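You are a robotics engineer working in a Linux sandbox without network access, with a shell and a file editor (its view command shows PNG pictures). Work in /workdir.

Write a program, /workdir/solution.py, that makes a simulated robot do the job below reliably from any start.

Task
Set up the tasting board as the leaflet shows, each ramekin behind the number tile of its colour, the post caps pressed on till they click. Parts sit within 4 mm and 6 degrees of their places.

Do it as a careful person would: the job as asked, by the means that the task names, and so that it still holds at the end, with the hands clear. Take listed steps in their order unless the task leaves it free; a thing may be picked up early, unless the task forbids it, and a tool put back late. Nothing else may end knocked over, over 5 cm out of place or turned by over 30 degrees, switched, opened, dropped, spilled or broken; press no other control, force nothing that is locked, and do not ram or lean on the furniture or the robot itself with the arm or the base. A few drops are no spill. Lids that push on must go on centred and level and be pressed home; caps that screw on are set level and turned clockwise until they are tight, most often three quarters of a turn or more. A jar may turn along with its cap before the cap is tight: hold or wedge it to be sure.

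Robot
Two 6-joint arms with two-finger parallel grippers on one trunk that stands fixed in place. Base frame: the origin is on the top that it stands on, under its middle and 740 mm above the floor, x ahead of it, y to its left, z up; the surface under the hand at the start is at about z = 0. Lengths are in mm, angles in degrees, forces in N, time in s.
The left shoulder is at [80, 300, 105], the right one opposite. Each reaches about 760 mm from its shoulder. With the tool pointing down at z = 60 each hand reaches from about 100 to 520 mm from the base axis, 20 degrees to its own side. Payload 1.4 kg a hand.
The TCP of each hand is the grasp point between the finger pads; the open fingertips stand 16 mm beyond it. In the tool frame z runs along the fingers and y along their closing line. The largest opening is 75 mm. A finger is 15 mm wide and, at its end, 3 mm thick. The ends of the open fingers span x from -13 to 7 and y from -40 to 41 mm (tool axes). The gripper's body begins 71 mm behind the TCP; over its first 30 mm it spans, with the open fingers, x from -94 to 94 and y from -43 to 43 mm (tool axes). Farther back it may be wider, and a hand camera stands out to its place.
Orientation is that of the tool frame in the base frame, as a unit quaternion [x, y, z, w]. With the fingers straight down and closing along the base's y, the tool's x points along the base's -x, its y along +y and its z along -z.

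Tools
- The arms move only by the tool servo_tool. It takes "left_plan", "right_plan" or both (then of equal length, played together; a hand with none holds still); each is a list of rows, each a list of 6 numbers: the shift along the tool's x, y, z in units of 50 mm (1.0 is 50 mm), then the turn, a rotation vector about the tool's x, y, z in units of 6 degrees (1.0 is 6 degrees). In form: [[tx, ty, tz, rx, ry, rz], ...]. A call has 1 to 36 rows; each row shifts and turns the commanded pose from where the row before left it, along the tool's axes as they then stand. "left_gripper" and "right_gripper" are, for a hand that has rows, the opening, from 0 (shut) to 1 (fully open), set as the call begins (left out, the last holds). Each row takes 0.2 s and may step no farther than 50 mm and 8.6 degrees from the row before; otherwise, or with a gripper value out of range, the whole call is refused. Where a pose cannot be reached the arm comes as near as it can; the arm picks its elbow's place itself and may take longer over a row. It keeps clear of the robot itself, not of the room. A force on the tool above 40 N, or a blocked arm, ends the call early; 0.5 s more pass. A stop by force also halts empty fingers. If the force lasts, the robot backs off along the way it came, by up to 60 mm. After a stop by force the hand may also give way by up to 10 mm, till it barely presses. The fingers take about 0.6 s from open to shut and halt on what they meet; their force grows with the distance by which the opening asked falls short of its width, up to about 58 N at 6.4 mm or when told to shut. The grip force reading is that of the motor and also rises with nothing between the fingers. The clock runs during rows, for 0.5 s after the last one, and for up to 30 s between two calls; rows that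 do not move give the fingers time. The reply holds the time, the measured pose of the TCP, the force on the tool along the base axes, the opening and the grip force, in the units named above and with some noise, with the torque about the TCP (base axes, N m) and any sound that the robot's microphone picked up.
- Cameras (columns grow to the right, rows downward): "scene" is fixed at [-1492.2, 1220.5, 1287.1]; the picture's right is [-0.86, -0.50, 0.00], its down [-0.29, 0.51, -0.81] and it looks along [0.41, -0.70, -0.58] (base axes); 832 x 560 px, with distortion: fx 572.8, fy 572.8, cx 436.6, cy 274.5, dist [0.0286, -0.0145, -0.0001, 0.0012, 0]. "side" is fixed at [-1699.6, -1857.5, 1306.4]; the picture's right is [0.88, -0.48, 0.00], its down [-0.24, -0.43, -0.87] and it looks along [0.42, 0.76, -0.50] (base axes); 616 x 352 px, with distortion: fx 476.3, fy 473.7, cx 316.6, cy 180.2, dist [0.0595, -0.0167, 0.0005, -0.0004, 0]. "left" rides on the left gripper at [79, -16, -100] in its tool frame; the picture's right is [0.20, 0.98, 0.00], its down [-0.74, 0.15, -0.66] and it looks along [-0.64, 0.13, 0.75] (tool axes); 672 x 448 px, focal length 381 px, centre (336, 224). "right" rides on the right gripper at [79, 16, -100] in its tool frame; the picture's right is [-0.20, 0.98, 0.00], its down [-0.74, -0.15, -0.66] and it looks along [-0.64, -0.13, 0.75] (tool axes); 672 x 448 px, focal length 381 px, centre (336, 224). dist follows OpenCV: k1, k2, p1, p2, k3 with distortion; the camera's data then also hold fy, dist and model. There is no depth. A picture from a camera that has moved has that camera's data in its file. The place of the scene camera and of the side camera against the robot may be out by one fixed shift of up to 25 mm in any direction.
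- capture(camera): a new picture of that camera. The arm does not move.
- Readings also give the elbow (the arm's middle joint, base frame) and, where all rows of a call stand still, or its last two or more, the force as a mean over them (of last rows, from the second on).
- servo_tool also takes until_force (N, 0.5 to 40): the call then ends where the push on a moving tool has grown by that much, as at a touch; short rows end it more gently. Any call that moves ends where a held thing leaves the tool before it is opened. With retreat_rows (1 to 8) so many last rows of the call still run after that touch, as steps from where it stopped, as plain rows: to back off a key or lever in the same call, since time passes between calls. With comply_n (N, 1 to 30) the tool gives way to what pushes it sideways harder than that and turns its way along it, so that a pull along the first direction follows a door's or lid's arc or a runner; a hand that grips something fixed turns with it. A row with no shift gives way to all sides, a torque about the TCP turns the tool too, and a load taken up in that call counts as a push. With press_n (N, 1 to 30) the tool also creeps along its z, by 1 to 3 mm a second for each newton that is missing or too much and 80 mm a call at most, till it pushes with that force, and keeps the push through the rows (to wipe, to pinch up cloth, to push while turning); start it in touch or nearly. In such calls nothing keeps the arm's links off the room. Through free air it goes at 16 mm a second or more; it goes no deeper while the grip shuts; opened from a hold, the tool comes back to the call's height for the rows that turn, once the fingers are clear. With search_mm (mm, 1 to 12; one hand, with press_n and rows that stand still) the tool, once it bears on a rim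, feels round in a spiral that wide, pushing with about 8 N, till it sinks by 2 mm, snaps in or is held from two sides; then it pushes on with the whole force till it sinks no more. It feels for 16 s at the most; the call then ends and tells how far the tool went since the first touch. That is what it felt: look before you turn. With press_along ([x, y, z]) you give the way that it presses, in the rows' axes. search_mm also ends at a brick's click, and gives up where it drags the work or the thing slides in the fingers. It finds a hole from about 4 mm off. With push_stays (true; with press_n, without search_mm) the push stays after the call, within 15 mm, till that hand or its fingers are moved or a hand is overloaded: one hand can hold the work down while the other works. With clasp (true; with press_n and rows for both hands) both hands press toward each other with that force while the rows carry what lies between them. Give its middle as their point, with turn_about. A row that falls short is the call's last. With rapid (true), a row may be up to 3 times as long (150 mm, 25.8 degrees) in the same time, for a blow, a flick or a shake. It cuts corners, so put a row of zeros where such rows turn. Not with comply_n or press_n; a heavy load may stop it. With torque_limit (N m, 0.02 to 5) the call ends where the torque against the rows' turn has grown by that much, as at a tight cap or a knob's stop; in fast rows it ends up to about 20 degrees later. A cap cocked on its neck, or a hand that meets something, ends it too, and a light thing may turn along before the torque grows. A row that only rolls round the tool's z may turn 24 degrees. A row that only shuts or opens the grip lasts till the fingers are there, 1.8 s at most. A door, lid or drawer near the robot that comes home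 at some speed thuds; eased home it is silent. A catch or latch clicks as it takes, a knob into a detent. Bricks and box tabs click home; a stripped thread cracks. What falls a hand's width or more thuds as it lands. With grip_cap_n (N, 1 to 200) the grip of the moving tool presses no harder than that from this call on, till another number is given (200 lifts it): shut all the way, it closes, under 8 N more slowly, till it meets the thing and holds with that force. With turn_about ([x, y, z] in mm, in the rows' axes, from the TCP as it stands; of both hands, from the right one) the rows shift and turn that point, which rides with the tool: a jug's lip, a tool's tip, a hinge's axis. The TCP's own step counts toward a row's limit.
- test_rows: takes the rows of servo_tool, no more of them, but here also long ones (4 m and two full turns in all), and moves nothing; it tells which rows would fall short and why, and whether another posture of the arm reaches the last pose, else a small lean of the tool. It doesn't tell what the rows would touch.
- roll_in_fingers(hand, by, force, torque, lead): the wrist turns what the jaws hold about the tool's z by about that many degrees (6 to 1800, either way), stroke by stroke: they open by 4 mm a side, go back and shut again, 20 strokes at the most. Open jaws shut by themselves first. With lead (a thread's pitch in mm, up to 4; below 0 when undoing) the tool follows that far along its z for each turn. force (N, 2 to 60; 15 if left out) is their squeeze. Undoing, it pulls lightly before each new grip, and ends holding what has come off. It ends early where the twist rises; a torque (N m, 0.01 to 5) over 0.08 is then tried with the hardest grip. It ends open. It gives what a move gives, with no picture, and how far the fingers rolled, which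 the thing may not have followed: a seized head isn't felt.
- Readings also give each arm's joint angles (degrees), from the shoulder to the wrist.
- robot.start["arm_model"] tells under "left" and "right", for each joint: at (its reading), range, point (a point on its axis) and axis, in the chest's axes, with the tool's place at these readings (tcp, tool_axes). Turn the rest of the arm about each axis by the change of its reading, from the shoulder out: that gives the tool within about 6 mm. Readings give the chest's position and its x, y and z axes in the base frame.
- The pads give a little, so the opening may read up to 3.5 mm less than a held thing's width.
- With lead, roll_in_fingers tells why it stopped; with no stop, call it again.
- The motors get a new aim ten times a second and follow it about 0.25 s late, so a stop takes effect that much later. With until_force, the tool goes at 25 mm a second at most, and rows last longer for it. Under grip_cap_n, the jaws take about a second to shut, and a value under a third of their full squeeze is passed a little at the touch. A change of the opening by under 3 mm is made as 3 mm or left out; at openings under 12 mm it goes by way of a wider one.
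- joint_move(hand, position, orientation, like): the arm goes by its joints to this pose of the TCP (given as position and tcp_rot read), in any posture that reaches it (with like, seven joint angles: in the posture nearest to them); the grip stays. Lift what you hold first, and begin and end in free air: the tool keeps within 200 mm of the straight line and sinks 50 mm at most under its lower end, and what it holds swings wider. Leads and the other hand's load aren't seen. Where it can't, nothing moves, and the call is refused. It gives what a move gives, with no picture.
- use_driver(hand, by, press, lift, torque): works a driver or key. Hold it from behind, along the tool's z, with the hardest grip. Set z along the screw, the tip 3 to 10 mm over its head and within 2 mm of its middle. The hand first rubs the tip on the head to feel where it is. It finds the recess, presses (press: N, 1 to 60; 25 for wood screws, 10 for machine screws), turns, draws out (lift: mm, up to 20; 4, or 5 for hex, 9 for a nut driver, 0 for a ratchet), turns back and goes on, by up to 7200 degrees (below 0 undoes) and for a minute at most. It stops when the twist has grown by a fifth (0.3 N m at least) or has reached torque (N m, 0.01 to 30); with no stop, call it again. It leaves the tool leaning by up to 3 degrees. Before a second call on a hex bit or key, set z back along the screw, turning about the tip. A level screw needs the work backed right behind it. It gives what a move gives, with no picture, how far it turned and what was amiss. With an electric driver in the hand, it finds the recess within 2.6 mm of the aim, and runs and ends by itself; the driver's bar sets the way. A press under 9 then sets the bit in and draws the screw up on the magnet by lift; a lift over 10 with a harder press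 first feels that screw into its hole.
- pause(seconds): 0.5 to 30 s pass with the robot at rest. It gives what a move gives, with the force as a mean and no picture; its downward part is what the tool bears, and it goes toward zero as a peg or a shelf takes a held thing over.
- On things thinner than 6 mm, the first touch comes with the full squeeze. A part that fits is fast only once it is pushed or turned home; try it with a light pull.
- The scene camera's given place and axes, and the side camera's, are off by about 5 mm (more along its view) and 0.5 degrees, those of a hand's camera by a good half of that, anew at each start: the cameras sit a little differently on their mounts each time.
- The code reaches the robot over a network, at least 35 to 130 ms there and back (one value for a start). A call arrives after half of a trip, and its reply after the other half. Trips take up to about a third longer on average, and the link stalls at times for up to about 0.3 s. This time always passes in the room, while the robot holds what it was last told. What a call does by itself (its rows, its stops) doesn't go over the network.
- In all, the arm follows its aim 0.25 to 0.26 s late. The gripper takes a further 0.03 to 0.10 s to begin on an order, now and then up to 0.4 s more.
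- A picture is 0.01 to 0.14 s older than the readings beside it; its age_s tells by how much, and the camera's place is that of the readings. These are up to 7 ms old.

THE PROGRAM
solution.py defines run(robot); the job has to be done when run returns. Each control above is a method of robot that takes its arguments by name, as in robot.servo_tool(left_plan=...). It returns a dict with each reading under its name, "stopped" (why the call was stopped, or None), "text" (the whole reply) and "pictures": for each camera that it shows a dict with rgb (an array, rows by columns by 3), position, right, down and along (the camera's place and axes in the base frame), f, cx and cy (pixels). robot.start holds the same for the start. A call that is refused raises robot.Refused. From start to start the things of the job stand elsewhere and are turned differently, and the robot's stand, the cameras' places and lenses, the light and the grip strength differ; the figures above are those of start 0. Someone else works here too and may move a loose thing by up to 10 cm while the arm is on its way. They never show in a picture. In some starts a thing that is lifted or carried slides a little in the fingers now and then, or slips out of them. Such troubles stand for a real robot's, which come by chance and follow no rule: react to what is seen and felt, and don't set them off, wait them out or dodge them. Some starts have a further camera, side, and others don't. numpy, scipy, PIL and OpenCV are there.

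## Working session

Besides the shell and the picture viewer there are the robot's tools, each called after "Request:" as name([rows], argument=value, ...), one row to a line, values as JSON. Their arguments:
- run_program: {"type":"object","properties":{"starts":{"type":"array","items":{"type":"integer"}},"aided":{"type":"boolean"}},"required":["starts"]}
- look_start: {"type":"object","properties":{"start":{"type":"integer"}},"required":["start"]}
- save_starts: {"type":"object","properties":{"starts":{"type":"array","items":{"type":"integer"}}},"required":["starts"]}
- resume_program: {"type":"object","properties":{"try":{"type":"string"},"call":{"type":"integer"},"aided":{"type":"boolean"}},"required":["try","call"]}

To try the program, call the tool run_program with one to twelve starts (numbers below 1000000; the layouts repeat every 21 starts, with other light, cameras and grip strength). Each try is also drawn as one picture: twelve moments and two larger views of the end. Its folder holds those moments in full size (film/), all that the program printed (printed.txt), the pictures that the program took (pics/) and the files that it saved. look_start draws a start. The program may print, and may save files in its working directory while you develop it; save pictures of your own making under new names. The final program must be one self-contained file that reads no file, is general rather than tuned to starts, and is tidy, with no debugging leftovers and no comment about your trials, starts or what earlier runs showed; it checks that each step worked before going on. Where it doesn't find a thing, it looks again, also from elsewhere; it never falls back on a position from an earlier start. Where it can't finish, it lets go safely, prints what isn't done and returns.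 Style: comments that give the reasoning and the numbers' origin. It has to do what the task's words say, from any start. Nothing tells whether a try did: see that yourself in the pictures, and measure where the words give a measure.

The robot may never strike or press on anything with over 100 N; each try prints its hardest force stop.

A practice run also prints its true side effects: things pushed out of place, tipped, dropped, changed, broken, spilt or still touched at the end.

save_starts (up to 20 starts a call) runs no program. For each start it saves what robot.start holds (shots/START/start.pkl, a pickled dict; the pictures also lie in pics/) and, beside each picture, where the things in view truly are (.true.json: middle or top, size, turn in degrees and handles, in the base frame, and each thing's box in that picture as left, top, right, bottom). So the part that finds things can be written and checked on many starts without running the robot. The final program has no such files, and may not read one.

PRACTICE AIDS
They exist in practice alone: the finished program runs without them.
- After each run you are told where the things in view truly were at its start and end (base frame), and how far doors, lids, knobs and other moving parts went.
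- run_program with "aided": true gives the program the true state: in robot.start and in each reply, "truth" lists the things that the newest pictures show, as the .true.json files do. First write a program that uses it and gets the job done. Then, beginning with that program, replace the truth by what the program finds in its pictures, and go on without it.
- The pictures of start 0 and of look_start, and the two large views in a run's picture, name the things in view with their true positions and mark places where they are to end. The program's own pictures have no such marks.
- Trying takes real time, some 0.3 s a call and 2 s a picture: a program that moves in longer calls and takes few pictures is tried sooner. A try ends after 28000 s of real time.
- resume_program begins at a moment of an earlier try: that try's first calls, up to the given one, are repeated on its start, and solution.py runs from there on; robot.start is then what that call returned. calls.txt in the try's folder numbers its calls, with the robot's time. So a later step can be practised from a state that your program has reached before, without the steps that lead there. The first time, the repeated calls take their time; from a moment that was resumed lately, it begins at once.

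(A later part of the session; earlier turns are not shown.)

```bash
cd /workdir && cat src/head.txt src/a_geom.py src/b_arm.py src/f_plan.py
```

```text
"""Sets up the tasting board in the leaflet's order: ramekins, posts, rail, caps, spoons, tiles.

The holes leave about half a millimetre of play, while the arms' readings are off by degrees. So
everything is measured with the two hand cameras, by fitting each thing's known edges to their
pictures, and one Kalman filter ties those fits to the arms' errors. While one hand puts a part in,
the other watches from the side.
"""
from collections import Counter
from copy import copy
from functools import cached_property
from heapq import heappop, heappush

import cv2
import numpy as np
from scipy.sparse.csgraph import shortest_path
from scipy.optimize import linear_sum_assignment
from scipy.spatial import ConvexHull
from scipy.spatial.transform import Rotation
import cv2
import numpy as np
from scipy.spatial.transform import Rotation

DEG = np.pi / 180
HANDS = ("left", "right")


# ---------------------------------------------------------------- poses and the arm's geometry

def turn(axis, angle):
    """Rotation matrices about the coordinate axis 0, 1 or 2, for one angle or an array of them."""
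    angle = np.asarray(angle, float)
    i, j = (axis + 1) % 3, (axis + 2) % 3
    R = np.zeros(angle.shape + (3, 3))
    R[..., axis, axis] = 1
    R[..., i, i] = R[..., j, j] = np.cos(angle)
    R[..., j, i] = np.sin(angle)
    R[..., i, j] = -R[..., j, i]
    return R


def pose(p=(0, 0, 0), R=np.eye(3)):
    p = np.asarray(p, float)
    T = np.zeros(np.broadcast_shapes(p.shape[:-1], R.shape[:-2]) + (4, 4))
    T[..., :3, :3], T[..., :3, 3], T[..., 3, 3] = R, p, 1
    return T


def flat(x, y, z=0.0, yaw=0.0):
    return pose([x, y, z], turn(2, yaw))


def inv(T):
    R = np.swapaxes(T[..., :3, :3], -1, -2)
    return pose(-(R @ T[..., :3, 3:])[..., 0], R)


def apply(T, points):
    return np.asarray(points, float) @ T[:3, :3].T + T[:3, 3]


def shifted(T, by):
    T = np.array(T)
    T[..., :3, 3] += by
    return T


def rotvec(R):
    return Rotation.from_matrix(R).as_rotvec()


def twist(x):
    """The small motion (shift, rotation vector) as a pose."""
    return pose(x[..., :3], Rotation.from_rotvec(x[..., 3:]).as_matrix())


def offset(A, B):
    """The small motion that takes the pose A to B, in A's axes."""
    step = inv(A) @ B
    return np.concatenate([step[..., :3, 3], rotvec(step[..., :3, :3])], -1)


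def adjoint(T):
    """Carries a small motion from the frame T to the frame that T is given in."""
    A = np.zeros((6, 6))
    A[:3, :3] = A[3:, 3:] = T[:3, :3]
    A[:3, 3:] = np.cross(T[:3, 3], T[:3, :3].T).T
    return A


def unit(v):
    v = np.asarray(v, float)
    return v / np.maximum(np.linalg.norm(v, axis=-1, keepdims=True), 1e-9)


def heading(T):
    return np.arctan2(T[1, 0], T[0, 0])


def pointing(yaw, pitch, roll=0.0):
    """Tool axes: fingers down, then tipped forward by pitch and swung to the bearing yaw."""
    return turn(2, yaw) @ turn(1, np.pi - np.asarray(pitch)) @ turn(2, roll)


class Chain:
    """One arm: a vertical axis, three parallel pitch axes, then wrist yaw and roll, which meet."""

    USED = [0, 1, 3, 4, 5, 6]  # the third of the seven readings is a dummy

    def __init__(self, start, hand):
        model = start["arm_model"][hand]
        chest = np.array(start["chest position"])
        self.mirrored = model["axis"][0][2] < 0
        at, point = self.angles(model["at"]), np.array(model["point"])[self.USED] + chest
        self.limits = np.radians(model["range"])[self.USED].clip(-120 * DEG, None)
        self.base = point[0] * [1, 1, 0]
        point = (point - self.base) @ turn(2, at[0])
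        self.shoulder = point[1] * [1, 0, 1]
        upper, fore = point[2] - point[1], point[3] - point[2]
        link = turn(1, at[1:4].sum())[:, 2]
        self.lengths = np.array([np.linalg.norm(upper), np.linalg.norm(fore), (point[4] - point[3]) @ link])
        self.bend = np.arctan2(fore[0], fore[2]) - at[1] - at[2]
        self.limits[2, 0] = 12 * DEG - self.bend  # short of a straight elbow, which could flip
        self.tip = np.zeros(3)
        wrist = self.fk(at)
        self.tip = apply(inv(wrist), np.array(model["tcp"]) + chest)

    def angles(self, readings):
        """Joint readings in radians. One arm counts swing, wrist yaw and roll the other way round."""
        q = np.radians(readings)[self.USED]
        return q * [-1, 1, 1, 1, -1, -1] + [0, 0, 0, 0, np.pi, 0] if self.mirrored else q

    def fit(self, T, readings):
        """The joint angles that agree best with the tool's pose as read, which scatters by 0.12 mm
        and 0.05 degrees, and with the joints' readings, which are rounded to 0.1 degrees."""
        q = self.angles(readings)
        noise = np.repeat([0.12, 0.05 * DEG], 3)
        A = adjoint(inv(T)) @ self.screws(q) / noise[:, None]
        return q + np.linalg.solve(A.T @ A + np.eye(6) / (0.04 * DEG) ** 2, A.T @ (offset(self.fk(q), T) / noise))

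    def joints(self, q):
        """Shoulder, elbow, wrist pitch axis and wrist centre."""
        angle = np.cumsum(q[..., 1:4], -1) + [0, self.bend, 0]
        links = np.stack([np.sin(angle), 0 * angle, np.cos(angle)], -1) * self.lengths[:, None]
        links = np.concatenate([0 * links[..., :1, :], links], -2)
        return self.base + (self.shoulder + np.cumsum(links, -2)) @ turn(2, -q[..., 0])

    def links(self, q):
        """The frames of upper arm, forearm and wrist link, each with z along the link."""
        angle = np.cumsum(q[..., 1:4], -1) + [0, self.bend, 0]
        return np.moveaxis(pose(self.joints(q)[..., :3, :], turn(2, q[..., :1]) @ turn(1, angle)), -3, 0)

    def fk(self, q):
        R = (turn(2, q[..., 0]) @ turn(1, q[..., 1:4].sum(-1))
             @ turn(0, q[..., 4] - np.pi / 2) @ turn(2, q[..., 5]))
        return pose(self.joints(q)[..., 3, :] + R @ self.tip, R)

    def ik(self, T):
        """Joint angles with the elbow up; NaN beyond the arm's length."""
        R = T[..., :3, :3]
        w = T[..., :3, 3] - R @ self.tip - self.base
        swing = np.arctan2(w[..., 1], w[..., 0])
        M = turn(2, -swing) @ R
        pitch = np.arctan2(M[..., 0, 2], M[..., 2, 2]) % (2 * np.pi)
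        a, b, c = self.lengths
        r = np.hypot(w[..., 0], w[..., 1]) - c * np.sin(pitch) - self.shoulder[0]
        z = w[..., 2] - c * np.cos(pitch) - self.shoulder[2]
        cos = (r * r + z * z - a * a - b * b) / (2 * a * b)
        elbow = np.arccos(np.where(np.abs(cos) < 1, cos, np.nan))
        lean = np.arctan2(r, z) - np.arctan2(b * np.sin(elbow), a + b * np.cos(elbow))
        return np.stack([swing, lean, elbow - self.bend, pitch - lean - elbow + self.bend,
                         np.pi / 2 - np.arcsin(np.clip(M[..., 1, 2], -1, 1)),
                         np.arctan2(M[..., 1, 0], M[..., 1, 1])], -1)

    def screws(self, q):
        """The motion about the base's origin that one radian of each joint gives (6 x 6)."""
        swing = turn(2, q[0])
        link = swing @ turn(1, q[1:4].sum())
        axes = np.array([[0, 0, 1], swing[:, 1], swing[:, 1], swing[:, 1], link[:, 0],
                         link @ turn(0, q[4] - np.pi / 2)[:, 2]])
        points = np.vstack([self.base, self.joints(q)[[0, 1, 2, 3, 3]]])
        return np.vstack([np.cross(points, axes).T, axes.T])

    def jacobian(self, q, point):
        """How a point that rides with the hand moves with each joint (3 x 6)."""
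        S = self.screws(q)
        return S[:3] + np.cross(S[3:].T, point).T

    def room(self, q):
        """Degrees left to the nearest joint limit; negative where the pose is out of reach."""
        gap = np.minimum(q - self.limits[:, 0], self.limits[:, 1] - q).min(-1) / DEG
        return np.nan_to_num(gap, nan=-90)

    def weight(self, q):
        """Rough gravity torque on each joint in N m, from point masses of 1.3 to 0.4 kg."""
        j = self.joints(q)
        centres = [(j[0] + j[1]) / 2, (j[1] + j[2]) / 2, (j[2] + j[3]) / 2, j[3],
                   apply(self.fk(q), [-44, 0, -100])]
        return -sum(self.jacobian(q, c)[2] * (np.arange(6) <= i + 1) * kg * 9.81e-3
                    for i, (c, kg) in enumerate(zip(centres, (1.3, 1.0, 0.45, 0.4, 0.7))))
from a_geom import *


# ---------------------------------------------------------------- driving a soft arm

class Arm:
    """Drives one arm in joint space through servo_tool's rows and makes up for joint friction.

    A joint only follows once its command leads it by a certain angle. That lead is learnt for
    either direction after every free move and added to the next commands. At rest the command
    goes back to the middle between the two leads, so that the joint neither creeps nor pushes."""

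    STIFFNESS = np.array([80, 80, 80, 10, 10, 10.0])  # N m per radian, from force against sag

    def __init__(self, robot, hand, hear):
        self.robot, self.hand, self.hear = robot, hand, hear
        self.chain = Chain(robot.start, hand)
        self.read(robot.start)
        self.aim, self.learnt = self.q.copy(), np.zeros((2, 6))
        self.settled = np.inf  # how many moves have shown where the command lies since it was lost
        self.stopped, self.clicked = None, False

    def read(self, reply):
        R = Rotation.from_quat(reply[self.hand + "_tcp_rot"]).as_matrix()
        self.q = self.chain.fit(pose(reply[self.hand + "_position"], R), reply[self.hand + "_joint angles"])
        self.width = reply[self.hand + "_gripper_width"]
        if reply.get("stopped"):  # a stop puts both arms' commands on their tools
            self.aim, self.settled = self.q.copy(), 0

    def lead(self, q, way):
        """How far the command must lead each joint to move it down (-1) or up (+1), or to hold
        it (0). The shoulder's friction grows with its load."""
        friction = np.array([0.44, 0.34 + 0.15 * abs(self.chain.weight(q)[1]), 1.05, 1.3, 1.0, 0.95]) * DEG
        return way * friction + (self.learnt[0] * (1 - way) + self.learnt[1] * (1 + way)) / 2

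    def send(self, aims, **more):
        """Plays commanded joint angles, one row each."""
        self.stopped = None
        for batch in np.array_split(aims, 1 + (len(aims) - 1) // 36):
            T = self.chain.fk(np.vstack([self.aim, batch]))
            rows = offset(T[:-1], T[1:]) / np.repeat([50, 6 * DEG], 3)
            reply = self.robot.servo_tool(**{self.hand + "_plan": rows.tolist()}, **more)
            self.aim = batch[-1]
            self.hear(reply)
            self.clicked |= any(sound in reply["text"].partition("heard:")[2] for sound in ("click", "snap"))
            if reply["stopped"]:
                self.stopped = reply["stopped"]
                break
            if "out of reach" in reply["text"]:  # a row that falls short shifts all the later ones
                self.aim, self.settled, self.stopped = self.q + self.lead(self.q, 0), 0, "out of reach"
                break

    def rows(self, aims, mm):
        """Splits the way through the commanded joint angles into rows of at most mm and 7 degrees."""
        out, last = [], self.aim
        for aim in np.clip(aims, self.chain.limits[:, 0] + DEG, self.chain.limits[:, 1] - DEG):
            step = offset(self.chain.fk(last), self.chain.fk(aim))
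            size = max(np.linalg.norm(step[:3]) / mm, np.linalg.norm(step[3:]) / (7 * DEG),
                       np.abs(aim - last).max() / (min(7, mm / 4) * DEG))
            out += list(np.linspace(last, aim, int(size) + 2)[1:])
            last = aim
        return np.array(out)

    def follow(self, path, mm=32, free=True):
        """Moves the joint readings through path. A move that may end in touch with something
        is not free: it teaches nothing about friction, and its push stays."""
        aims, at, ways, since = [], self.q.copy(), np.zeros(6), self.q.copy()
        for q in path:
            way = np.where(np.abs(q - at) > 0.01 * DEG, np.sign(q - at), ways)
            since = np.where(way != ways, at, since)
            if not aims:  # take up most of the slack first, so that all joints set off together
                aims.append(self.aim + 0.8 * (at + self.lead(at, way) - self.aim) * np.abs(way))
            aims.append(np.where(way, q + self.lead(q, way), self.aim))
            at, ways = q, way
        self.send(self.rows(aims + [aims[-1]] * 2 + [np.where(ways, at + self.lead(at, 0), self.aim)] * free, mm))
        if free and not self.stopped:
            far = np.abs(at - since) > 2 * DEG
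            surprise = (at - self.q) * np.abs(ways)
            if self.settled < 3 and far.sum() > 2:
                self.settled += 1
                self.aim = self.aim - surprise * far / self.settled
            else:  # friction changes from place to place, so a long move tells less than a short one
                self.learnt[(ways > 0).astype(int), np.arange(6)] += surprise * np.where(far, 0.4, 0.65)

    def ease(self):
        """Takes all push out of the joints."""
        self.send(self.rows([self.q + self.lead(self.q, 0)], 10))

    def push(self, point, newtons):
        """Leans on what lies under that point of the hand, with a force straight down."""
        give = self.chain.jacobian(self.q, point)[2] * -newtons / 1000 / self.STIFFNESS
        aim = self.q + give + self.lead(self.q, np.sign(give) * [0, 1, 1, 0, 0, 0])
        self.send(self.rows([aim] * 3, 4))

    def grip(self, mm, force=200):
        """Sets the opening, and waits the second that the fingers may take."""
        self.send(np.tile(self.aim, (5, 1)), grip_cap_n=force,
                  **{self.hand + "_gripper": float(np.clip(mm / 75, 0, 1))})
from e_world import *
from scipy.sparse.csgraph import shortest_path


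# ---------------------------------------------------------------- planning

def raised(T, by):
    return shifted(T, np.multiply.outer(by, [0, 0, 1.0]))


class Space:
    """The room that one arm has among the things, the robot's own body and the other arm."""

    LEVER = np.array([500, 500, 400, 260, 190, 100])  # about how far a radian of each joint moves the hand

    def __init__(self, world, hand, without=(), other=True, fence=True, extra=(), postures=()):
        self.world, self.hand, self.load = world, hand, world.load(hand)
        placed = world.placed([self.load, *without]) + list(extra)
        self.feet = feet = [(None, FOOT, h.parent.T @ pose(h.chain.base)) for h in world.hands.values()]
        self.solids = Solids(placed + feet + [(None, TRUNK, np.eye(4))])
        self.solids.bar([[0, 0, 1, 0]])
        self.solids.bar(Solids([(t, t.shape, t.T) for t in world.all("leaflet") if t.lost]).planes)
        if other:  # the robot would swerve by itself if its arms came much nearer
            self.solids.bar(Solids(world.body(world.other(hand))).planes, 18)
        for q in postures:  # where the other arm is about to go
            self.solids.bar(Solids(world.body(world.other(hand), q)).planes, 22)
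        if fence:  # away from the job's things, the neighbours' may stand; their jars are 75 mm tall
            turf = np.vstack(world.turf + [apply(T, FOOT.corners) for _, _, T in feet])[:, :2]
            self.solids.bar([[[-x, -y, 0, 45 - d], [0, 0, 1, -90]] for x, y, d in ConvexHull(turf).equations])

    def clearance(self, Q, width=None, reach=20):
        """Millimetres to spare in each posture. The fingers may come 3 mm nearer than the rest."""
        parts = self.world.body(self.hand, Q, width)[:-1]
        if self.load and width is None:
            parts.append((self.load, self.load.shape, self.hand.fk(Q) @ self.load.T))
        spare = [3 * (shape not in FINGERS.values()) for _, shape, _ in parts]
        return np.min([self.solids.gaps(shape, T, reach + 3) - s for (_, shape, T), s in zip(parts, spare)], 0)

    def route(self, goal, height=0):
        """Postures to pass on the way to the goal, keeping 14 mm from everything except near the
        two ends, and by preference above that height. None if there is no way."""
        hand, rng = self.hand, self.world.rng
        ends = np.array([hand.true(), goal])
        tools, tight = hand.fk(ends), self.clearance(ends)
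        inward = unit((hand.chain.base - tools[:, :3, 3]) * [1, 1, 0])

        def open_way(Q, margin):
            far = np.abs((Q[:, None] - ends) * self.LEVER).max(2)
            return self.clearance(Q, reach=margin) >= np.minimum(margin, (tight - 1 + 0.2 * far).min(1))

        nodes, verdicts = ends, {}
        for margin, count, scatter in ((14, 50, 1), (14, 150, 2), (8, 200, 2), (4, 300, 3)):
            more = [hand.ik(raised(tools, z)) for z in (15, 35, 70, 120)] + [ends - [0, a * DEG, 0, 0, 0, 0] for a in (5, 10, 20)]
            more += [hand.ik(shifted(raised(tools, z), inward * d)) for z in (35, 100) for d in (70, 140, 220)]
            share = rng.uniform(-0.2, 1.2, (count, 1)).clip(0, 1)
            noise = rng.standard_normal((count, 6)) * [3, 6, 8, 8, 4, 4] * scatter - [0, 10, 0, 0, 0, 0]
            more = np.vstack(more + [ends[0] + share * (ends[1] - ends[0]) + noise * DEG])
            more = more[hand.room(more) > 4]
            nodes = np.vstack([nodes, more[open_way(more, margin) & (hand.fk(more)[:, 2, 2] < -0.3)]])
            at = hand.fk(nodes)[:, :3, 3]
            low = (height - np.minimum.outer(at[:, 2], at[:, 2])).clip(0, None)
            cost = (30 + np.linalg.norm((nodes[:, None] - nodes) * self.LEVER, axis=2)
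                    + low / 30 * np.linalg.norm(at[:, None, :2] - at[:, :2], axis=2))
            verdicts = {edge: True for edge, good in verdicts.items() if good}
            for _ in range(70):
                back, path = shortest_path(cost, "D", indices=1, return_predecessors=True)[1], [0]
                while path[-1] > 1 or len(path) == 1:
                    path.append(back[path[-1]])
                if path[-1] < 0:
                    break
                for i, j in zip(path, path[1:]):
                    if (i, j) not in verdicts:
                        steps = int(np.linalg.norm((nodes[i] - nodes[j]) * self.LEVER) / 8) + 2
                        verdicts[i, j] = open_way(np.linspace(nodes[i], nodes[j], steps), margin).all()
                    if not verdicts[i, j]:  # other long legs from these two are likely to be barred as well
                        cost[[i, j]] *= 1.05
                        cost[:, [i, j]] *= 1.05
                        cost[i, j] = cost[j, i] = 0
                        break
                else:
                    return nodes[path[1:]]
        return None

    def fingers(self):
        """The hand's fingers in the frame of its camera."""
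        back = inv(self.world.where(self.hand.camera))
        return Solids([(None, shape, back @ T) for _, shape, T in self.world.body(self.hand)[:4]])

    def vantages(self, target, near, far, floor, count=1500):
        """Random free postures in which the camera has the target in the part of its picture that
        the fingers leave open. The tool is no lower than the floor; the present posture comes first."""
        hand, rng = self.hand, self.world.rng
        self.solids.bar(Solids(self.feet).planes, 18)  # nearer than that, the robot may hold the arm back
        bearing = np.arctan2(*(target - hand.chain.base)[1::-1]) + rng.uniform(-1.6, 1.6, count)
        R = pointing(bearing, rng.uniform(-20, 55, count) * DEG, rng.normal(0, 0.25, count))
        ray = unit(rng.uniform([-0.6, -0.4, 1], [0.6, 0.2, 1], (count, 3))) * rng.uniform(near, far, (count, 1))
        keep = ~self.fingers().hide(np.zeros(3), ray, 9)
        Q = hand.ik(pose(target - (R @ apply(hand.camera.T, ray)[..., None])[..., 0], R)[keep])
        Q = Q[(hand.room(Q) > 5) & (hand.fk(Q)[:, 2, 3] > floor)]
        return np.vstack([hand.true(), Q[self.clearance(Q) > 14]])


class Grip:
    """A way to hold a part: the fingers close level across that width, on the point at that height
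    and shift from its middle, with the tool tipped by pitch towards the bearing."""

    def __init__(self, width, height, bearing, pitch, shift=0):
        self.width, self.opening, self.name = width, width + 15, (width, bearing, pitch, shift)
        # The pads' last 16 mm do the holding, so the point lies 8 mm beyond the TCP.
        self.tool = pose([shift, 0, height], pointing(bearing * DEG, pitch * DEG)) @ pose([0, 0, -8])
        # A slight pitch shows the camera most; a grip off the middle lets a long part droop.
        self.cost = 0.04 * abs(pitch - 12) + 0.015 * abs(shift)


# The fingertips reach up to 9.6 mm below the point that they hold, which sets the heights.
GRIPS = {"ramekin": [Grip(52.7, 22, 0, p) for p in range(0, 56, 6)],
         "post": [Grip(20, 42, 0, p) for p in range(0, 56, 6)],
         "rail": [Grip(24, 11.5, 0, p, x) for p in range(0, 37, 6) for x in range(-100, 101, 25)],
         "cap": [Grip(20.6, 11.8, 0, p) for p in range(-20, 46, 5)],
         "spoon": [Grip(width, z, b + half, p) for width, z, b, most in ((24, 114, 90, 60), (8, 87, 0, 70))
                   for half in (0, 180) for p in range(0, most + 1, 5)],
         "tile": [Grip(40, 26, 90, p) for p in range(0, 46, 5)]}
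# In how many turns about its upright axis a part looks the same; 0 for round ones.
TURNS = {"ramekin": 0, "post": 4, "rail": 2, "cap": 0, "spoon": 1, "tile": 2}
# Of a part on its side: how high its axis lies, and where it can be held, as width, distance from
# its middle towards its top, and bearing (0 to close across the axis, 90 to close along it).
LYING = {"ramekin": (26.7, [(52.7, 2, 0), (34, 0, 90)]), "post": (9.9, [(20, -16, 0), (20, 0, 0), (20, 12, 0)]),
         "cap": (10.3, [(20.6, 2.9, 0), (20.6, -2.4, 0), (17.8, 0, 90)]), "tile": (2.9, [(40, 6, 0), (36, 0, 90)]),
         "spoon": (4, [(8, -50, 0), (8, -28, 0), (8, -8, 0), (24, 48, 0)])}


def laid(part, T):
    """The pose in which a part lies level along x, with its middle at the origin and the same side
    up as in the pose T."""
    side = np.arctan2(-T[2, 1], -T[2, 0])
    if part.kind in ("post", "tile"):
        faces = np.radians([90, -90, 0, 180][:TURNS[part.kind]])
        side = faces[np.cos(faces - side).argmax()]
    return pose(R=turn(1, np.pi / 2) @ turn(2, -side)) @ pose([0, 0, -part.shape.centre[2]])


def rescues(part, T):
    """Grips for a part that has fallen to the pose T, with the fingertips going down past it as
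    far as usual or only to 1.5 or 3.5 mm over what it lies on."""
    half, holds = LYING[part.kind]
    grips = []
    for pitch in range(-40, 51, 10) if TURNS[part.kind] else range(-90, 91, 10):
        tips = 7.6 * np.cos(pitch * DEG) + 5.8 * abs(np.sin(pitch * DEG))
        for height in {0, max(0, tips + 1.5 - half), max(0, tips + 3.5 - half)}:
            for width, shift, bearing in holds:
                for grip in (Grip(width, height, bearing + half_turn, pitch, shift) for half_turn in (0, 180)):
                    grip.tool, grip.opening = inv(laid(part, T)) @ grip.tool, width + 11
                    grip.cost += 0.4 * height
                    grips.append(grip)
    return grips


def backed(tool, top):
    """Where the fingertips have come off a part with that top, going up and back."""
    way = [0, 0, 1] - tool[..., :3, 2]
    return shifted(tool, way / way[..., 2:] * np.maximum(top + 28 - tool[..., 2, 3:], 20))


def stances(space, part, T, rise, grips):
    """For each grip, how awkward it is to hold the part at the pose T, to lift it by rise and to
    come and go with open fingers, and the tool's pose for it; the cost is inf where it can't be done."""
    hand, turns = space.hand, TURNS[part.kind] or 24
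    tools = T @ pose(R=turn(2, np.arange(turns)[:, None] * 2 * np.pi / turns)) @ [grip.tool for grip in grips]
    away = backed(tools, apply(T, part.shape.corners)[:, 2].max())
    Q = hand.ik(np.array([tools, (tools + away) / 2, away, raised(tools, rise / 2), raised(tools, rise)]))
    room, gap = hand.room(Q).min(0), np.full(tools.shape[:2], 8.0)
    able = (room > 5) & (tools[..., 2, 2] < -0.32)
    openings = np.broadcast_to([grip.opening for grip in grips], able.shape)
    for q in Q:
        gap[able] = np.minimum(gap[able], space.clearance(q[able], openings[able], 8))
        able &= gap > 1
    # An unbent wrist keeps its joints apart in what they do, and the hand out of the way.
    bent = 0.3 * np.abs(Q[0, ..., 5]) + np.abs(Q[0, ..., 4] - np.pi / 2)
    bent += 2 * (50 * DEG - Q[4, ..., 2] - hand.chain.bend).clip(0, None)  # a stretched arm is hard to steer
    cost = np.where(able, 0.1 * (14 - room).clip(0, None) + 0.3 * (8 - gap).clip(0, None) + bent, np.inf)
    return cost.min(0) + [grip.cost / 2 for grip in grips], tools[cost.argmin(0), np.arange(len(grips))]
```

```bash
cd /workdir && cat src/g_scout.py
```

```text
from f_plan import *
from scipy.optimize import linear_sum_assignment


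# ---------------------------------------------------------------- moving about and looking

class Trouble(Exception):
    """A step did not go as planned."""


class Scout:
    """Moves the arms through free air and keeps the world's picture up to date."""

    # Where things are looked for: as far as the arms reach over the table.
    REGION = np.array([[80, -550], [750, 580]])
    # The share of its outline that a thing must show to count as found; small round ones fit more easily.
    SURE = {"board": 0.6, "leaflet": 0.5, "ramekin": 0.62, "cap": 0.85, "rail": 0.8, "tile stand": 0.77}

    def __init__(self, robot):
        self.robot = robot
        self.world = World({name: Arm(robot, name, self.hear) for name in HANDS}, robot.start)
        self.hands = list(self.world.hands.values())
        self.views = []

    def hear(self, reply):
        """Takes in both arms' readings."""
        for hand in self.hands:
            hand.arm.read(reply)
            hand.width = hand.arm.width
            self.world.moved(hand, hand.arm.q)

    def play(self, hand, action, *args, **more):
        """Runs one of the arm's actions."""
        try:
            getattr(hand.arm, action)(*args, **more)
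        except self.robot.Refused as refusal:
            hand.arm.stopped = str(refusal)
        if hand.arm.stopped and hand.arm.stopped != "out of reach":
            raise Trouble(f"the {hand.name} arm stopped: {hand.arm.stopped}")

    def move(self, hand, path, **more):
        """Takes the true joint angles through path."""
        if not (hand.room(np.array(path)) > 0).all():
            raise Trouble(f"the {hand.name} arm can't reach")
        self.play(hand, "follow", hand.readings(path), **more)

    def slide(self, hand, tool, **more):
        """Takes the tool to that pose along a straight line."""
        start = self.world.where(hand)
        step = offset(start, tool)
        count = int(np.linalg.norm(step[:3]) / 15) + 1
        self.move(hand, [hand.ik(start @ twist(step * (k + 1) / count)) for k in range(count)], **more)

    def travel(self, hand, goal, height=0, also=(), opening=None):
        """Goes round whatever is in the way, and sets the fingers to the opening. The other arm
        makes room if it has to, also for the further postures in also."""
        world, other = self.world, self.world.other(hand)
        wanted = np.array([goal, *also])
        if not (hand.room(wanted) > 0).all():
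            raise Trouble(f"the {hand.name} arm can't reach")
        with_other, without = (Space(world, hand, other=k, fence=False).clearance(wanted, opening) for k in (True, False))
        crowded = with_other < without.clip(None, 10)
        path = None if crowded.any() else Space(world, hand).route(goal, height)
        if path is None and not world.load(other):
            alone = Space(world, hand, other=False).route(goal, height)
            if alone is not None:
                self.make_room(other, np.vstack([np.linspace(a, b, 4) for a, b in zip([hand.true(), *alone], alone)] + [wanted]))
                path = Space(world, hand).route(goal, height)
        if path is None:
            raise Trouble(f"the {hand.name} arm finds no way")
        self.move(hand, np.repeat(path, 2, 0)[:-1])  # a short rest at each corner, so that it isn't cut
        if opening and abs(hand.width - opening) > 2:
            self.play(hand, "grip", opening)

    def make_room(self, hand, postures=()):
        """Draws an arm back over its own foot, clear of the other arm in all those postures."""
        world = self.world
        space, side = Space(world, hand, postures=postures), np.sign(hand.chain.base[1])
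        Q = np.array([hand.ik(pose(hand.chain.base + turn(2, side * a * DEG) @ [r, 0, z], pointing(side * a * DEG, 18 * DEG)))
                      for a in (0, -20, 15, -40, 30, 50) for r in (240, 195) for z in (190, 160)])
        for q in Q[(hand.room(Q) > 4) & (space.clearance(Q) > 13)][:3]:
            path = Space(world, hand).route(q, 150)
            if path is not None:
                return self.move(hand, np.repeat(path, 2, 0)[:-1])
        raise Trouble(f"the {hand.name} arm can't make room")

    def snap(self, hand):
        return self.world.register(View(self.robot.capture(camera=hand.name)["pictures"][hand.name], hand.name))

    def look(self, hand):
        """Takes a picture and fits all that it shows, large things first, as they tell where the
        camera is. Returns each thing's match."""
        world, view = self.world, self.snap(hand)
        for old in self.views[:-2]:
            old.cache.clear()
        self.views = self.views[-19:] + [view]
        back = inv(world.where(view.eye))
        near = []
        for thing, shape, T in world.placed(world.all("leaflet")):
            centre = apply(back @ T, shape.centre)
            if -shape.radius < centre[2] < 420 + shape.radius and np.hypot(*centre[:2]) < centre[2] + 1.5 * shape.radius:
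                size = world.expect(view, thing).sought
                if size > 8:
                    near.append((size * (0.1 if thing.line()[-1].parent else TRUST.get(thing.kind, 1)), thing))
        near = [thing for _, thing in sorted(near, key=lambda item: -item[0])]
        for thing in near:  # nothing is known for good, least of all what has play in its seat
            world.reset(thing, PLAY[thing.kind]) if thing.seat else world.loosen(thing, 1e-4 * self.slack(thing))
        before, tries = world.save(), []
        for shaken in (False, True):  # if things aren't where they should be, it may be the camera that isn't
            if shaken:
                world.restore(before)
                world.shake(view)
            matches = {thing: self.track(view, thing) for thing in near}
            odd = sum(m.sought > 30 and (m.strayed or not m.good) for m in matches.values())
            tries.append((sum(m.found for m in matches.values()) - 15 * odd - 20 * shaken, matches, world.save()))
            if not odd:
                break
        _, matches, after = max(tries, key=lambda item: item[0])
        world.restore(after)
        for thing, match in matches.items():
            if match.sought > 20:
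                thing.misses = 0 if match.good else thing.misses + (match.share < 0.45)
        return matches

    def slack(self, thing):
        """How far a thing may have gone unnoticed: slid in the fingers, shaken in its seat or nudged."""
        if isinstance(thing.parent, Hand):
            return carried(np.diag(np.square([3, 0.2, 3, 0.01, 0.1, 0.01])), thing.T)
        spin = thing.kind not in ("ramekin", "cap") or thing.T[2, 2] < 0.9
        return carried(doubt(0.8, 2, 3 * spin, 0.8) if thing.parent else doubt(4, 0.05, 2 * spin, 0.05), pose(R=thing.T[:3, :3]))

    def track(self, view, thing):
        """Fits a thing where it is expected, or else near there."""
        world = self.world
        match, strayed = world.expect(view, thing).run(world.rng), False
        if match.sought > 12 and (match.share < 0.7 or match.surprise > 12):
            wide = world.expect(view, thing, self.slack(thing)).run(world.rng)
            better = wide.found > match.found + 0.12 * wide.sought + 3 or match.surprise > 20
            if better and wide.share > 0.62 and wide.surprise < 20 and wide.found > 25:
                world.loosen(thing, self.slack(thing))
                match, strayed = wide, True
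        match.strayed = strayed
        match.good = match.share > 0.5 and match.found > 10 and match.surprise < 25
        if match.good:
            world.accept(thing, match)
        return match

    def peer(self, target, worth, near, far, hands, floor=0, postures=()):
        """Looks at the target from the posture that is worth most. worth(camera, visible) rates a
        camera pose, where visible(points) tells which of them it would show."""
        world, choices = self.world, []
        for hand in hands:
            space = Space(world, hand, postures=postures)
            Q = space.vantages(target, near, far, floor)[:80]
            solids, own = Solids(world.placed() + world.body(world.other(hand))), space.fingers()
            for q, camera in zip(Q, hand.fk(Q) @ hand.camera.T):
                def visible(points):
                    X = apply(inv(camera), points)
                    seen = self.views[-1].inside(self.views[-1].project(X), 20) & (X[:, 2] > 60)
                    seen[seen] = ~(own.hide(np.zeros(3), X[seen], 4) | solids.hide(camera[:3, 3], points[seen], -0.7))
                    return seen
                way = np.linalg.norm((q - hand.true()) * Space.LEVER)
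                choices.append((worth(camera, visible) * (1 - way / 8000), hand, q))
        for value, hand, q in sorted(choices, key=lambda choice: -choice[0])[:3]:
            path = Space(world, hand).route(q, 150) if value > 0 else None
            if path is not None:
                self.move(hand, np.repeat(path, 2, 0)[:-1])
                return self.look(hand)
        return None

    def idle(self):
        return [hand for hand in self.hands if not self.world.load(hand)]

    def unseen(self, points, views):
        """Which of the points none of the views shows from near enough."""
        solids, left = Solids(self.world.placed()), np.ones(len(points), bool)
        for view in views:
            camera = self.world.where(view.eye)
            X = apply(inv(camera), points)
            left &= ~(view.inside(view.project(X), 25) & (X[:, 2] > 60) & (X[:, 2] < 420)
                      & ~Solids(view.hands).hide(np.zeros(3), X, 6) & ~solids.hide(camera[:3, 3], points, 0))
        return left

    def locate(self, thing, views, region, yaws, rests):
        """Searches the views for a thing, along with what it holds, in each of the ways it may rest."""
        world, own = self.world, thing.shape
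        thing.lost = True
        held = [Piece(apply(world.between(thing, t)[0], p.corners), p.smooth) for t in world.things if thing in t.line()[1:]
                for p in (STEM if t.kind == "spoon" else t.shape).pieces]
        thing.shape = Shape(own.pieces + held, own.rims) if held else own
        before, round_ = world.save(), thing.kind in ("ramekin", "cap") and len(rests) == 1
        places = world.sweep(thing.shape, views, *region, [0, 0] if round_ else yaws, rests)
        spread = doubt(4, 0.05, 2 * (not round_), 0.1) if len(rests) == 1 else doubt(3, 5, 5)
        found, sought = world.choose(thing, places, spread, views) if places else (0, 0)
        thing.shape, guess = own, thing.T
        thing.lost = found < max(25, self.SURE.get(thing.kind, 0.7) * sought)
        if thing.lost:
            world.restore(before)
        else:
            world.turf.append(apply(thing.T, own.corners))
        return guess, found / max(sought, 25)

    def find(self, thing, views, region, yaws, rests=(np.eye(4),)):
        """Locates a thing, and looks from elsewhere for as long as it isn't sure of it."""
        grid = np.stack(np.meshgrid(*[np.arange(a, b, 25) for a, b in region.T], [28]), -1).reshape(-1, 3)
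        grid = grid[(Solids(self.world.placed([thing])).gap(grid) > 0).all(0)]
        views, thing.lost = list(views), True
        for attempt in range(9):
            guess, share = self.locate(thing, views, region, yaws, rests) if views else (None, 0)
            if not thing.lost:
                return views
            points = grid[self.unseen(grid, views)]
            if share > 0.5 and (attempt % 2 == 0 or not len(points)):
                points = apply(guess, thing.shape.skin[1][:, :3]) + [0, 0, 2]
            elif not len(points):
                points = grid
            about = self.world.rng.choice(points) if views else points.mean(0)
            self.show(points, points[np.linalg.norm(points - about, axis=1) < 130].mean(0), views)
        raise Trouble(f"the {thing.kind} can't be found")

    def fresh(self, camera, target, views):
        """How new the camera's direction onto the target is, from 0 to 1."""
        ways = [unit(self.world.where(view.eye)[:3, 3] - target) for view in views]
        return min([1] + [np.linalg.norm(unit(camera[:3, 3] - target) - way) for way in ways])

    def show(self, points, target, views):
        """Adds a view of the target that shows many of the points from near by."""
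        def worth(camera, visible):
            nearness = 1 / np.linalg.norm(points - camera[:3, 3], axis=1).clip(250, None) ** 2
            return min(0.4, 0.05 + self.fresh(camera, target, views)) * (visible(points) @ nearness)

        # What hasn't been found yet may stand anywhere, so the hand stays above the tallest thing.
        if self.peer(target, worth, 200, 400, self.idle(), 160) is not None:
            views.append(self.views[-1])

    def inspect(self, thing, looks=2, enough=0.6):
        """Looks at a thing from near by, and from other sides till that share of its outline has
        been seen. Returns the largest share and the views."""
        world, best, views = self.world, 0, []
        points = apply(world.where(thing), thing.shape.surface)
        points = points[world.rng.permutation(len(points))[:40]]
        middle = points.mean(0)

        def worth(camera, visible):
            return self.fresh(camera, middle, views) * visible(points).mean() / max(200, np.linalg.norm(camera[:3, 3] - middle))

        for _ in range(looks):
            matches = self.peer(middle, worth, 150, 330, self.idle()) if best < enough else None
            if matches is not None:
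                views.append(self.views[-1])
                best = max([best] + [m.found / max(m.sought, 20) for t, m in matches.items() if t is thing])
        return best, views

    def gauge(self, spoon):
        """Measures how a spoon is turned about its stem. That shows to a degree from above or from
        half the side, and hardly at all from the front. A surprise calls for a second look."""
        world, views = self.world, []

        def worth(camera, visible):
            ray = apply(inv(bowl), camera[:3, 3])
            side, top, front = np.abs(unit(ray))
            clear = visible(apply(bowl, 1.2 * OVAL[::4])).mean() ** 3 * self.fresh(camera, bowl[:3, 3], views)
            return clear * (side * min(1, 3 * front) + 0.5 * top ** 2) / max(190, np.linalg.norm(ray))

        for _ in range(3):
            before, bowl = spoon.T, world.where(spoon) @ BOWL
            world.loosen(spoon, doubt(0, 0.3, 4))
            if self.peer(bowl[:3, 3], worth, 140, 330, self.idle()) is not None:
                views.append(self.views[-1])
                spins = [spoon.T @ flat(0, 0, 0, a * DEG) for a in range(0, 360, 20)]
                found, sought = world.choose(spoon, spins, carried(doubt(0.3, 0.7, 7, 0.3), pose(R=before[:3, :3].T)), views)
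                if found > max(20, 0.6 * sought) and abs(offset(before, spoon.T)[5]) < 10 * DEG:
                    break
        spoon.gauged = True

    def survey(self):
        """Looks the table over from high up and finds all the things of the job."""
        world, views = self.world, []
        for hand in self.hands:
            world.see_fingers(world.register(View(self.robot.start["pictures"][hand.name], hand.name)))
        for hand in self.hands:  # straight up above all that is on the table; that high, the tool has to tip
            T = world.where(hand)
            out = turn(2, np.arctan2(*(T[:3, 3] - hand.chain.base)[1::-1]))
            self.slide(hand, pose([*T[:2, 3], 165], out @ turn(1, -8 * DEG) @ out.T @ T[:3, :3]))
            self.move(hand, [hand.ik(pose(hand.chain.base + [240, 0, 195], pointing(0, 15 * DEG)))])
            self.play(hand, "grip", 3)
        for hand in self.hands:
            side = np.sign(hand.chain.base[1])
            for x, y, z, yaw, pitch in SURVEY:
                self.move(hand, [hand.chain.ik(pose([x, side * y, z], pointing(side * yaw * DEG, pitch * DEG))) + hand.error(hand.now)])
                views.append(self.snap(hand))
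            world.see_fingers(views[-3])
        self.views = views[:]
        self.take_stock(views)

    def take_stock(self, views):
        world = self.world
        # The board ties the two arms together. Until it has, each arm's views are searched apart.
        facing = np.radians([-135, -45])  # its slots are towards the robot
        self.board = world.add(Thing("board", np.eye(4)), doubt(25, 0.05, 4, 0.1))
        self.board.lost = True
        places = [T for name in HANDS for T in world.sweep(self.board.shape, [v for v in views if v.hand == name],
                                                           (200, -300), (650, 300), facing, count=2)]
        found, sought = world.choose(self.board, places, doubt(25, 0.05, 4, 0.1), views)
        self.board.lost = False
        if found < 0.55 * sought:
            raise Trouble("the board can't be found")
        world.confirm(self.board, views, len(views))
        behind = apply(self.board.T, [0, 100, 0])[:2] + [[-60, -110], [60, 110]]
        leaflet = world.add(Thing("leaflet", self.board.T @ pose([0, 72, 0])), doubt(10, 0.05, 3, 0.1))
        views = self.find(leaflet, views, behind, heading(self.board.T) + np.radians([-15, 15]))
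        for kind in ("rail", "tile stand", "post stand", "spoon stand") + ("ramekin",) * 4 + ("cap",) * 2:
            thing = world.add(Thing(kind, np.eye(4)), doubt(4, 0.05, 2, 0.1))
            for seat in SEATS.get(kind.removesuffix(" stand"), []) * kind.endswith(" stand"):
                world.add(Thing(kind.split()[0], seat, thing), doubt(0.4, 3 if kind == "spoon stand" else 0.7, 1.5, 0.2))
            views = self.find(thing, views, self.REGION, [-np.pi, 0])
        for spoon in world.all("spoon"):
            world.choose(spoon, [spoon.T @ flat(0, 0, 0, a * DEG) for a in range(0, 360, 45)], doubt(0.4, 3, 15, 0.2), views)
        for kind in ("ramekin", "tile"):
            self.tell_colours(world.all(kind), views)

    def tints(self, thing, views, points=None):
        """How much greener and bluer than red (log ratios) the views show those points of a thing,
        by default its sides."""
        world, pixels = self.world, np.zeros((0, 3))
        if points is None:
            points = thing.shape.pieces[-1].skin(3)
            points = points[(points[:, 2] > 12) & (points[:, 2] < 30)]
        for view in views:
            back = inv(world.where(view.eye))
            T = back @ world.where(thing)
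            X = apply(T, points[~thing.shape.solid.hide(inv(T)[:3, 3], points, -0.5)])
            X = X[view.inside(view.project(X)) & (X[:, 2] > 30)]
            others = Solids([(owner, shape, back @ U) for owner, shape, U in world.placed([thing])] + view.hands)
            u, v = view.project(X[~others.hide(np.zeros(3), X, 2)]).round().astype(int).T
            pixels = np.vstack([pixels, np.log(view.rgb[v, u] + 8.0)])
        return pixels[:, 1:] - pixels[:, :1]

    def tell_ends(self, part, views):
        """A fallen tile or ramekin has much the same outline either way up. Its top is where the
        digit or the white inside stands out from its colour."""
        body = np.median(self.tints(part, views), 0)
        flip = pose([0, 0, 2 * part.shape.centre[2]], turn(1, np.pi))
        ends = [np.linalg.norm(self.tints(part, views, apply(T, TOPS[part.kind])) - body, axis=1) for T in (np.eye(4), flip)]
        top, foot = (np.append(end, [0.25] * 5).mean() for end in ends)  # an end that isn't seen counts as middling
        if foot > top:
            self.world.choose(part, [part.T @ flip], doubt(1, 2, 2), views)

    def tell_colours(self, things, views):
        """Gives each of four things the column of its colour. Taking off the mean of the four
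        takes off the camera's colour cast."""
        for thing in things:
            if len(self.tints(thing, views)) < 30:
                views = views + self.inspect(thing)[1]
        tints = np.array([np.median(self.tints(thing, views), 0) for thing in things])
        unlike = (((tints - tints.mean(0))[:, None] - (TINTS - TINTS.mean(0))) ** 2).sum(2)
        for k, column in zip(*linear_sum_assignment(unlike)):
            things[k].colour = int(column)


# How far a part may have wobbled in its seat on the board since it was last seen.
PLAY = {"ramekin": doubt(0.3, 0.1, 0, 0.05), "post": doubt(0.1, 0.5, 0.5, 0.05), "rail": doubt(0.7, 0.05, 0.2, 0.05),
        "cap": doubt(0.7, 0.3, 0, 0.05), "spoon": doubt(0.2, 0.7, 1, 0.05), "tile": doubt(0.2, 1, 0.3, 0.05)}
# The left tool's place, bearing and pitch for a first look at the table; the right one mirrors them.
SURVEY = ((300, 200, 200, -35, 22), (300, 120, 190, -5, 15), (230, 130, 170, -75, 5),
          (205, 260, 170, -15, 10), (250, 380, 180, 30, 12), (290, 310, 200, 0, 22))
# Points on a ramekin's opening, and on the upper half of the digit that a tile has on both faces.
TOPS = {"ramekin": np.vstack([ring(r, 16) for r in (9, 17)]) + [0, 0, 34.2],
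        "tile": np.array([[x, y, z] for x in range(-4, 5, 2) for y in (-2.8, 2.8) for z in range(25, 32, 2)])}
# The leaflet has red with tile 1 on the left, then yellow with 2, green with 3 and blue with 4.
TINTS = np.array([[-1.1, -1.2], [-0.3, -1.3], [0.2, -0.3], [0.1, 0.6]])
```

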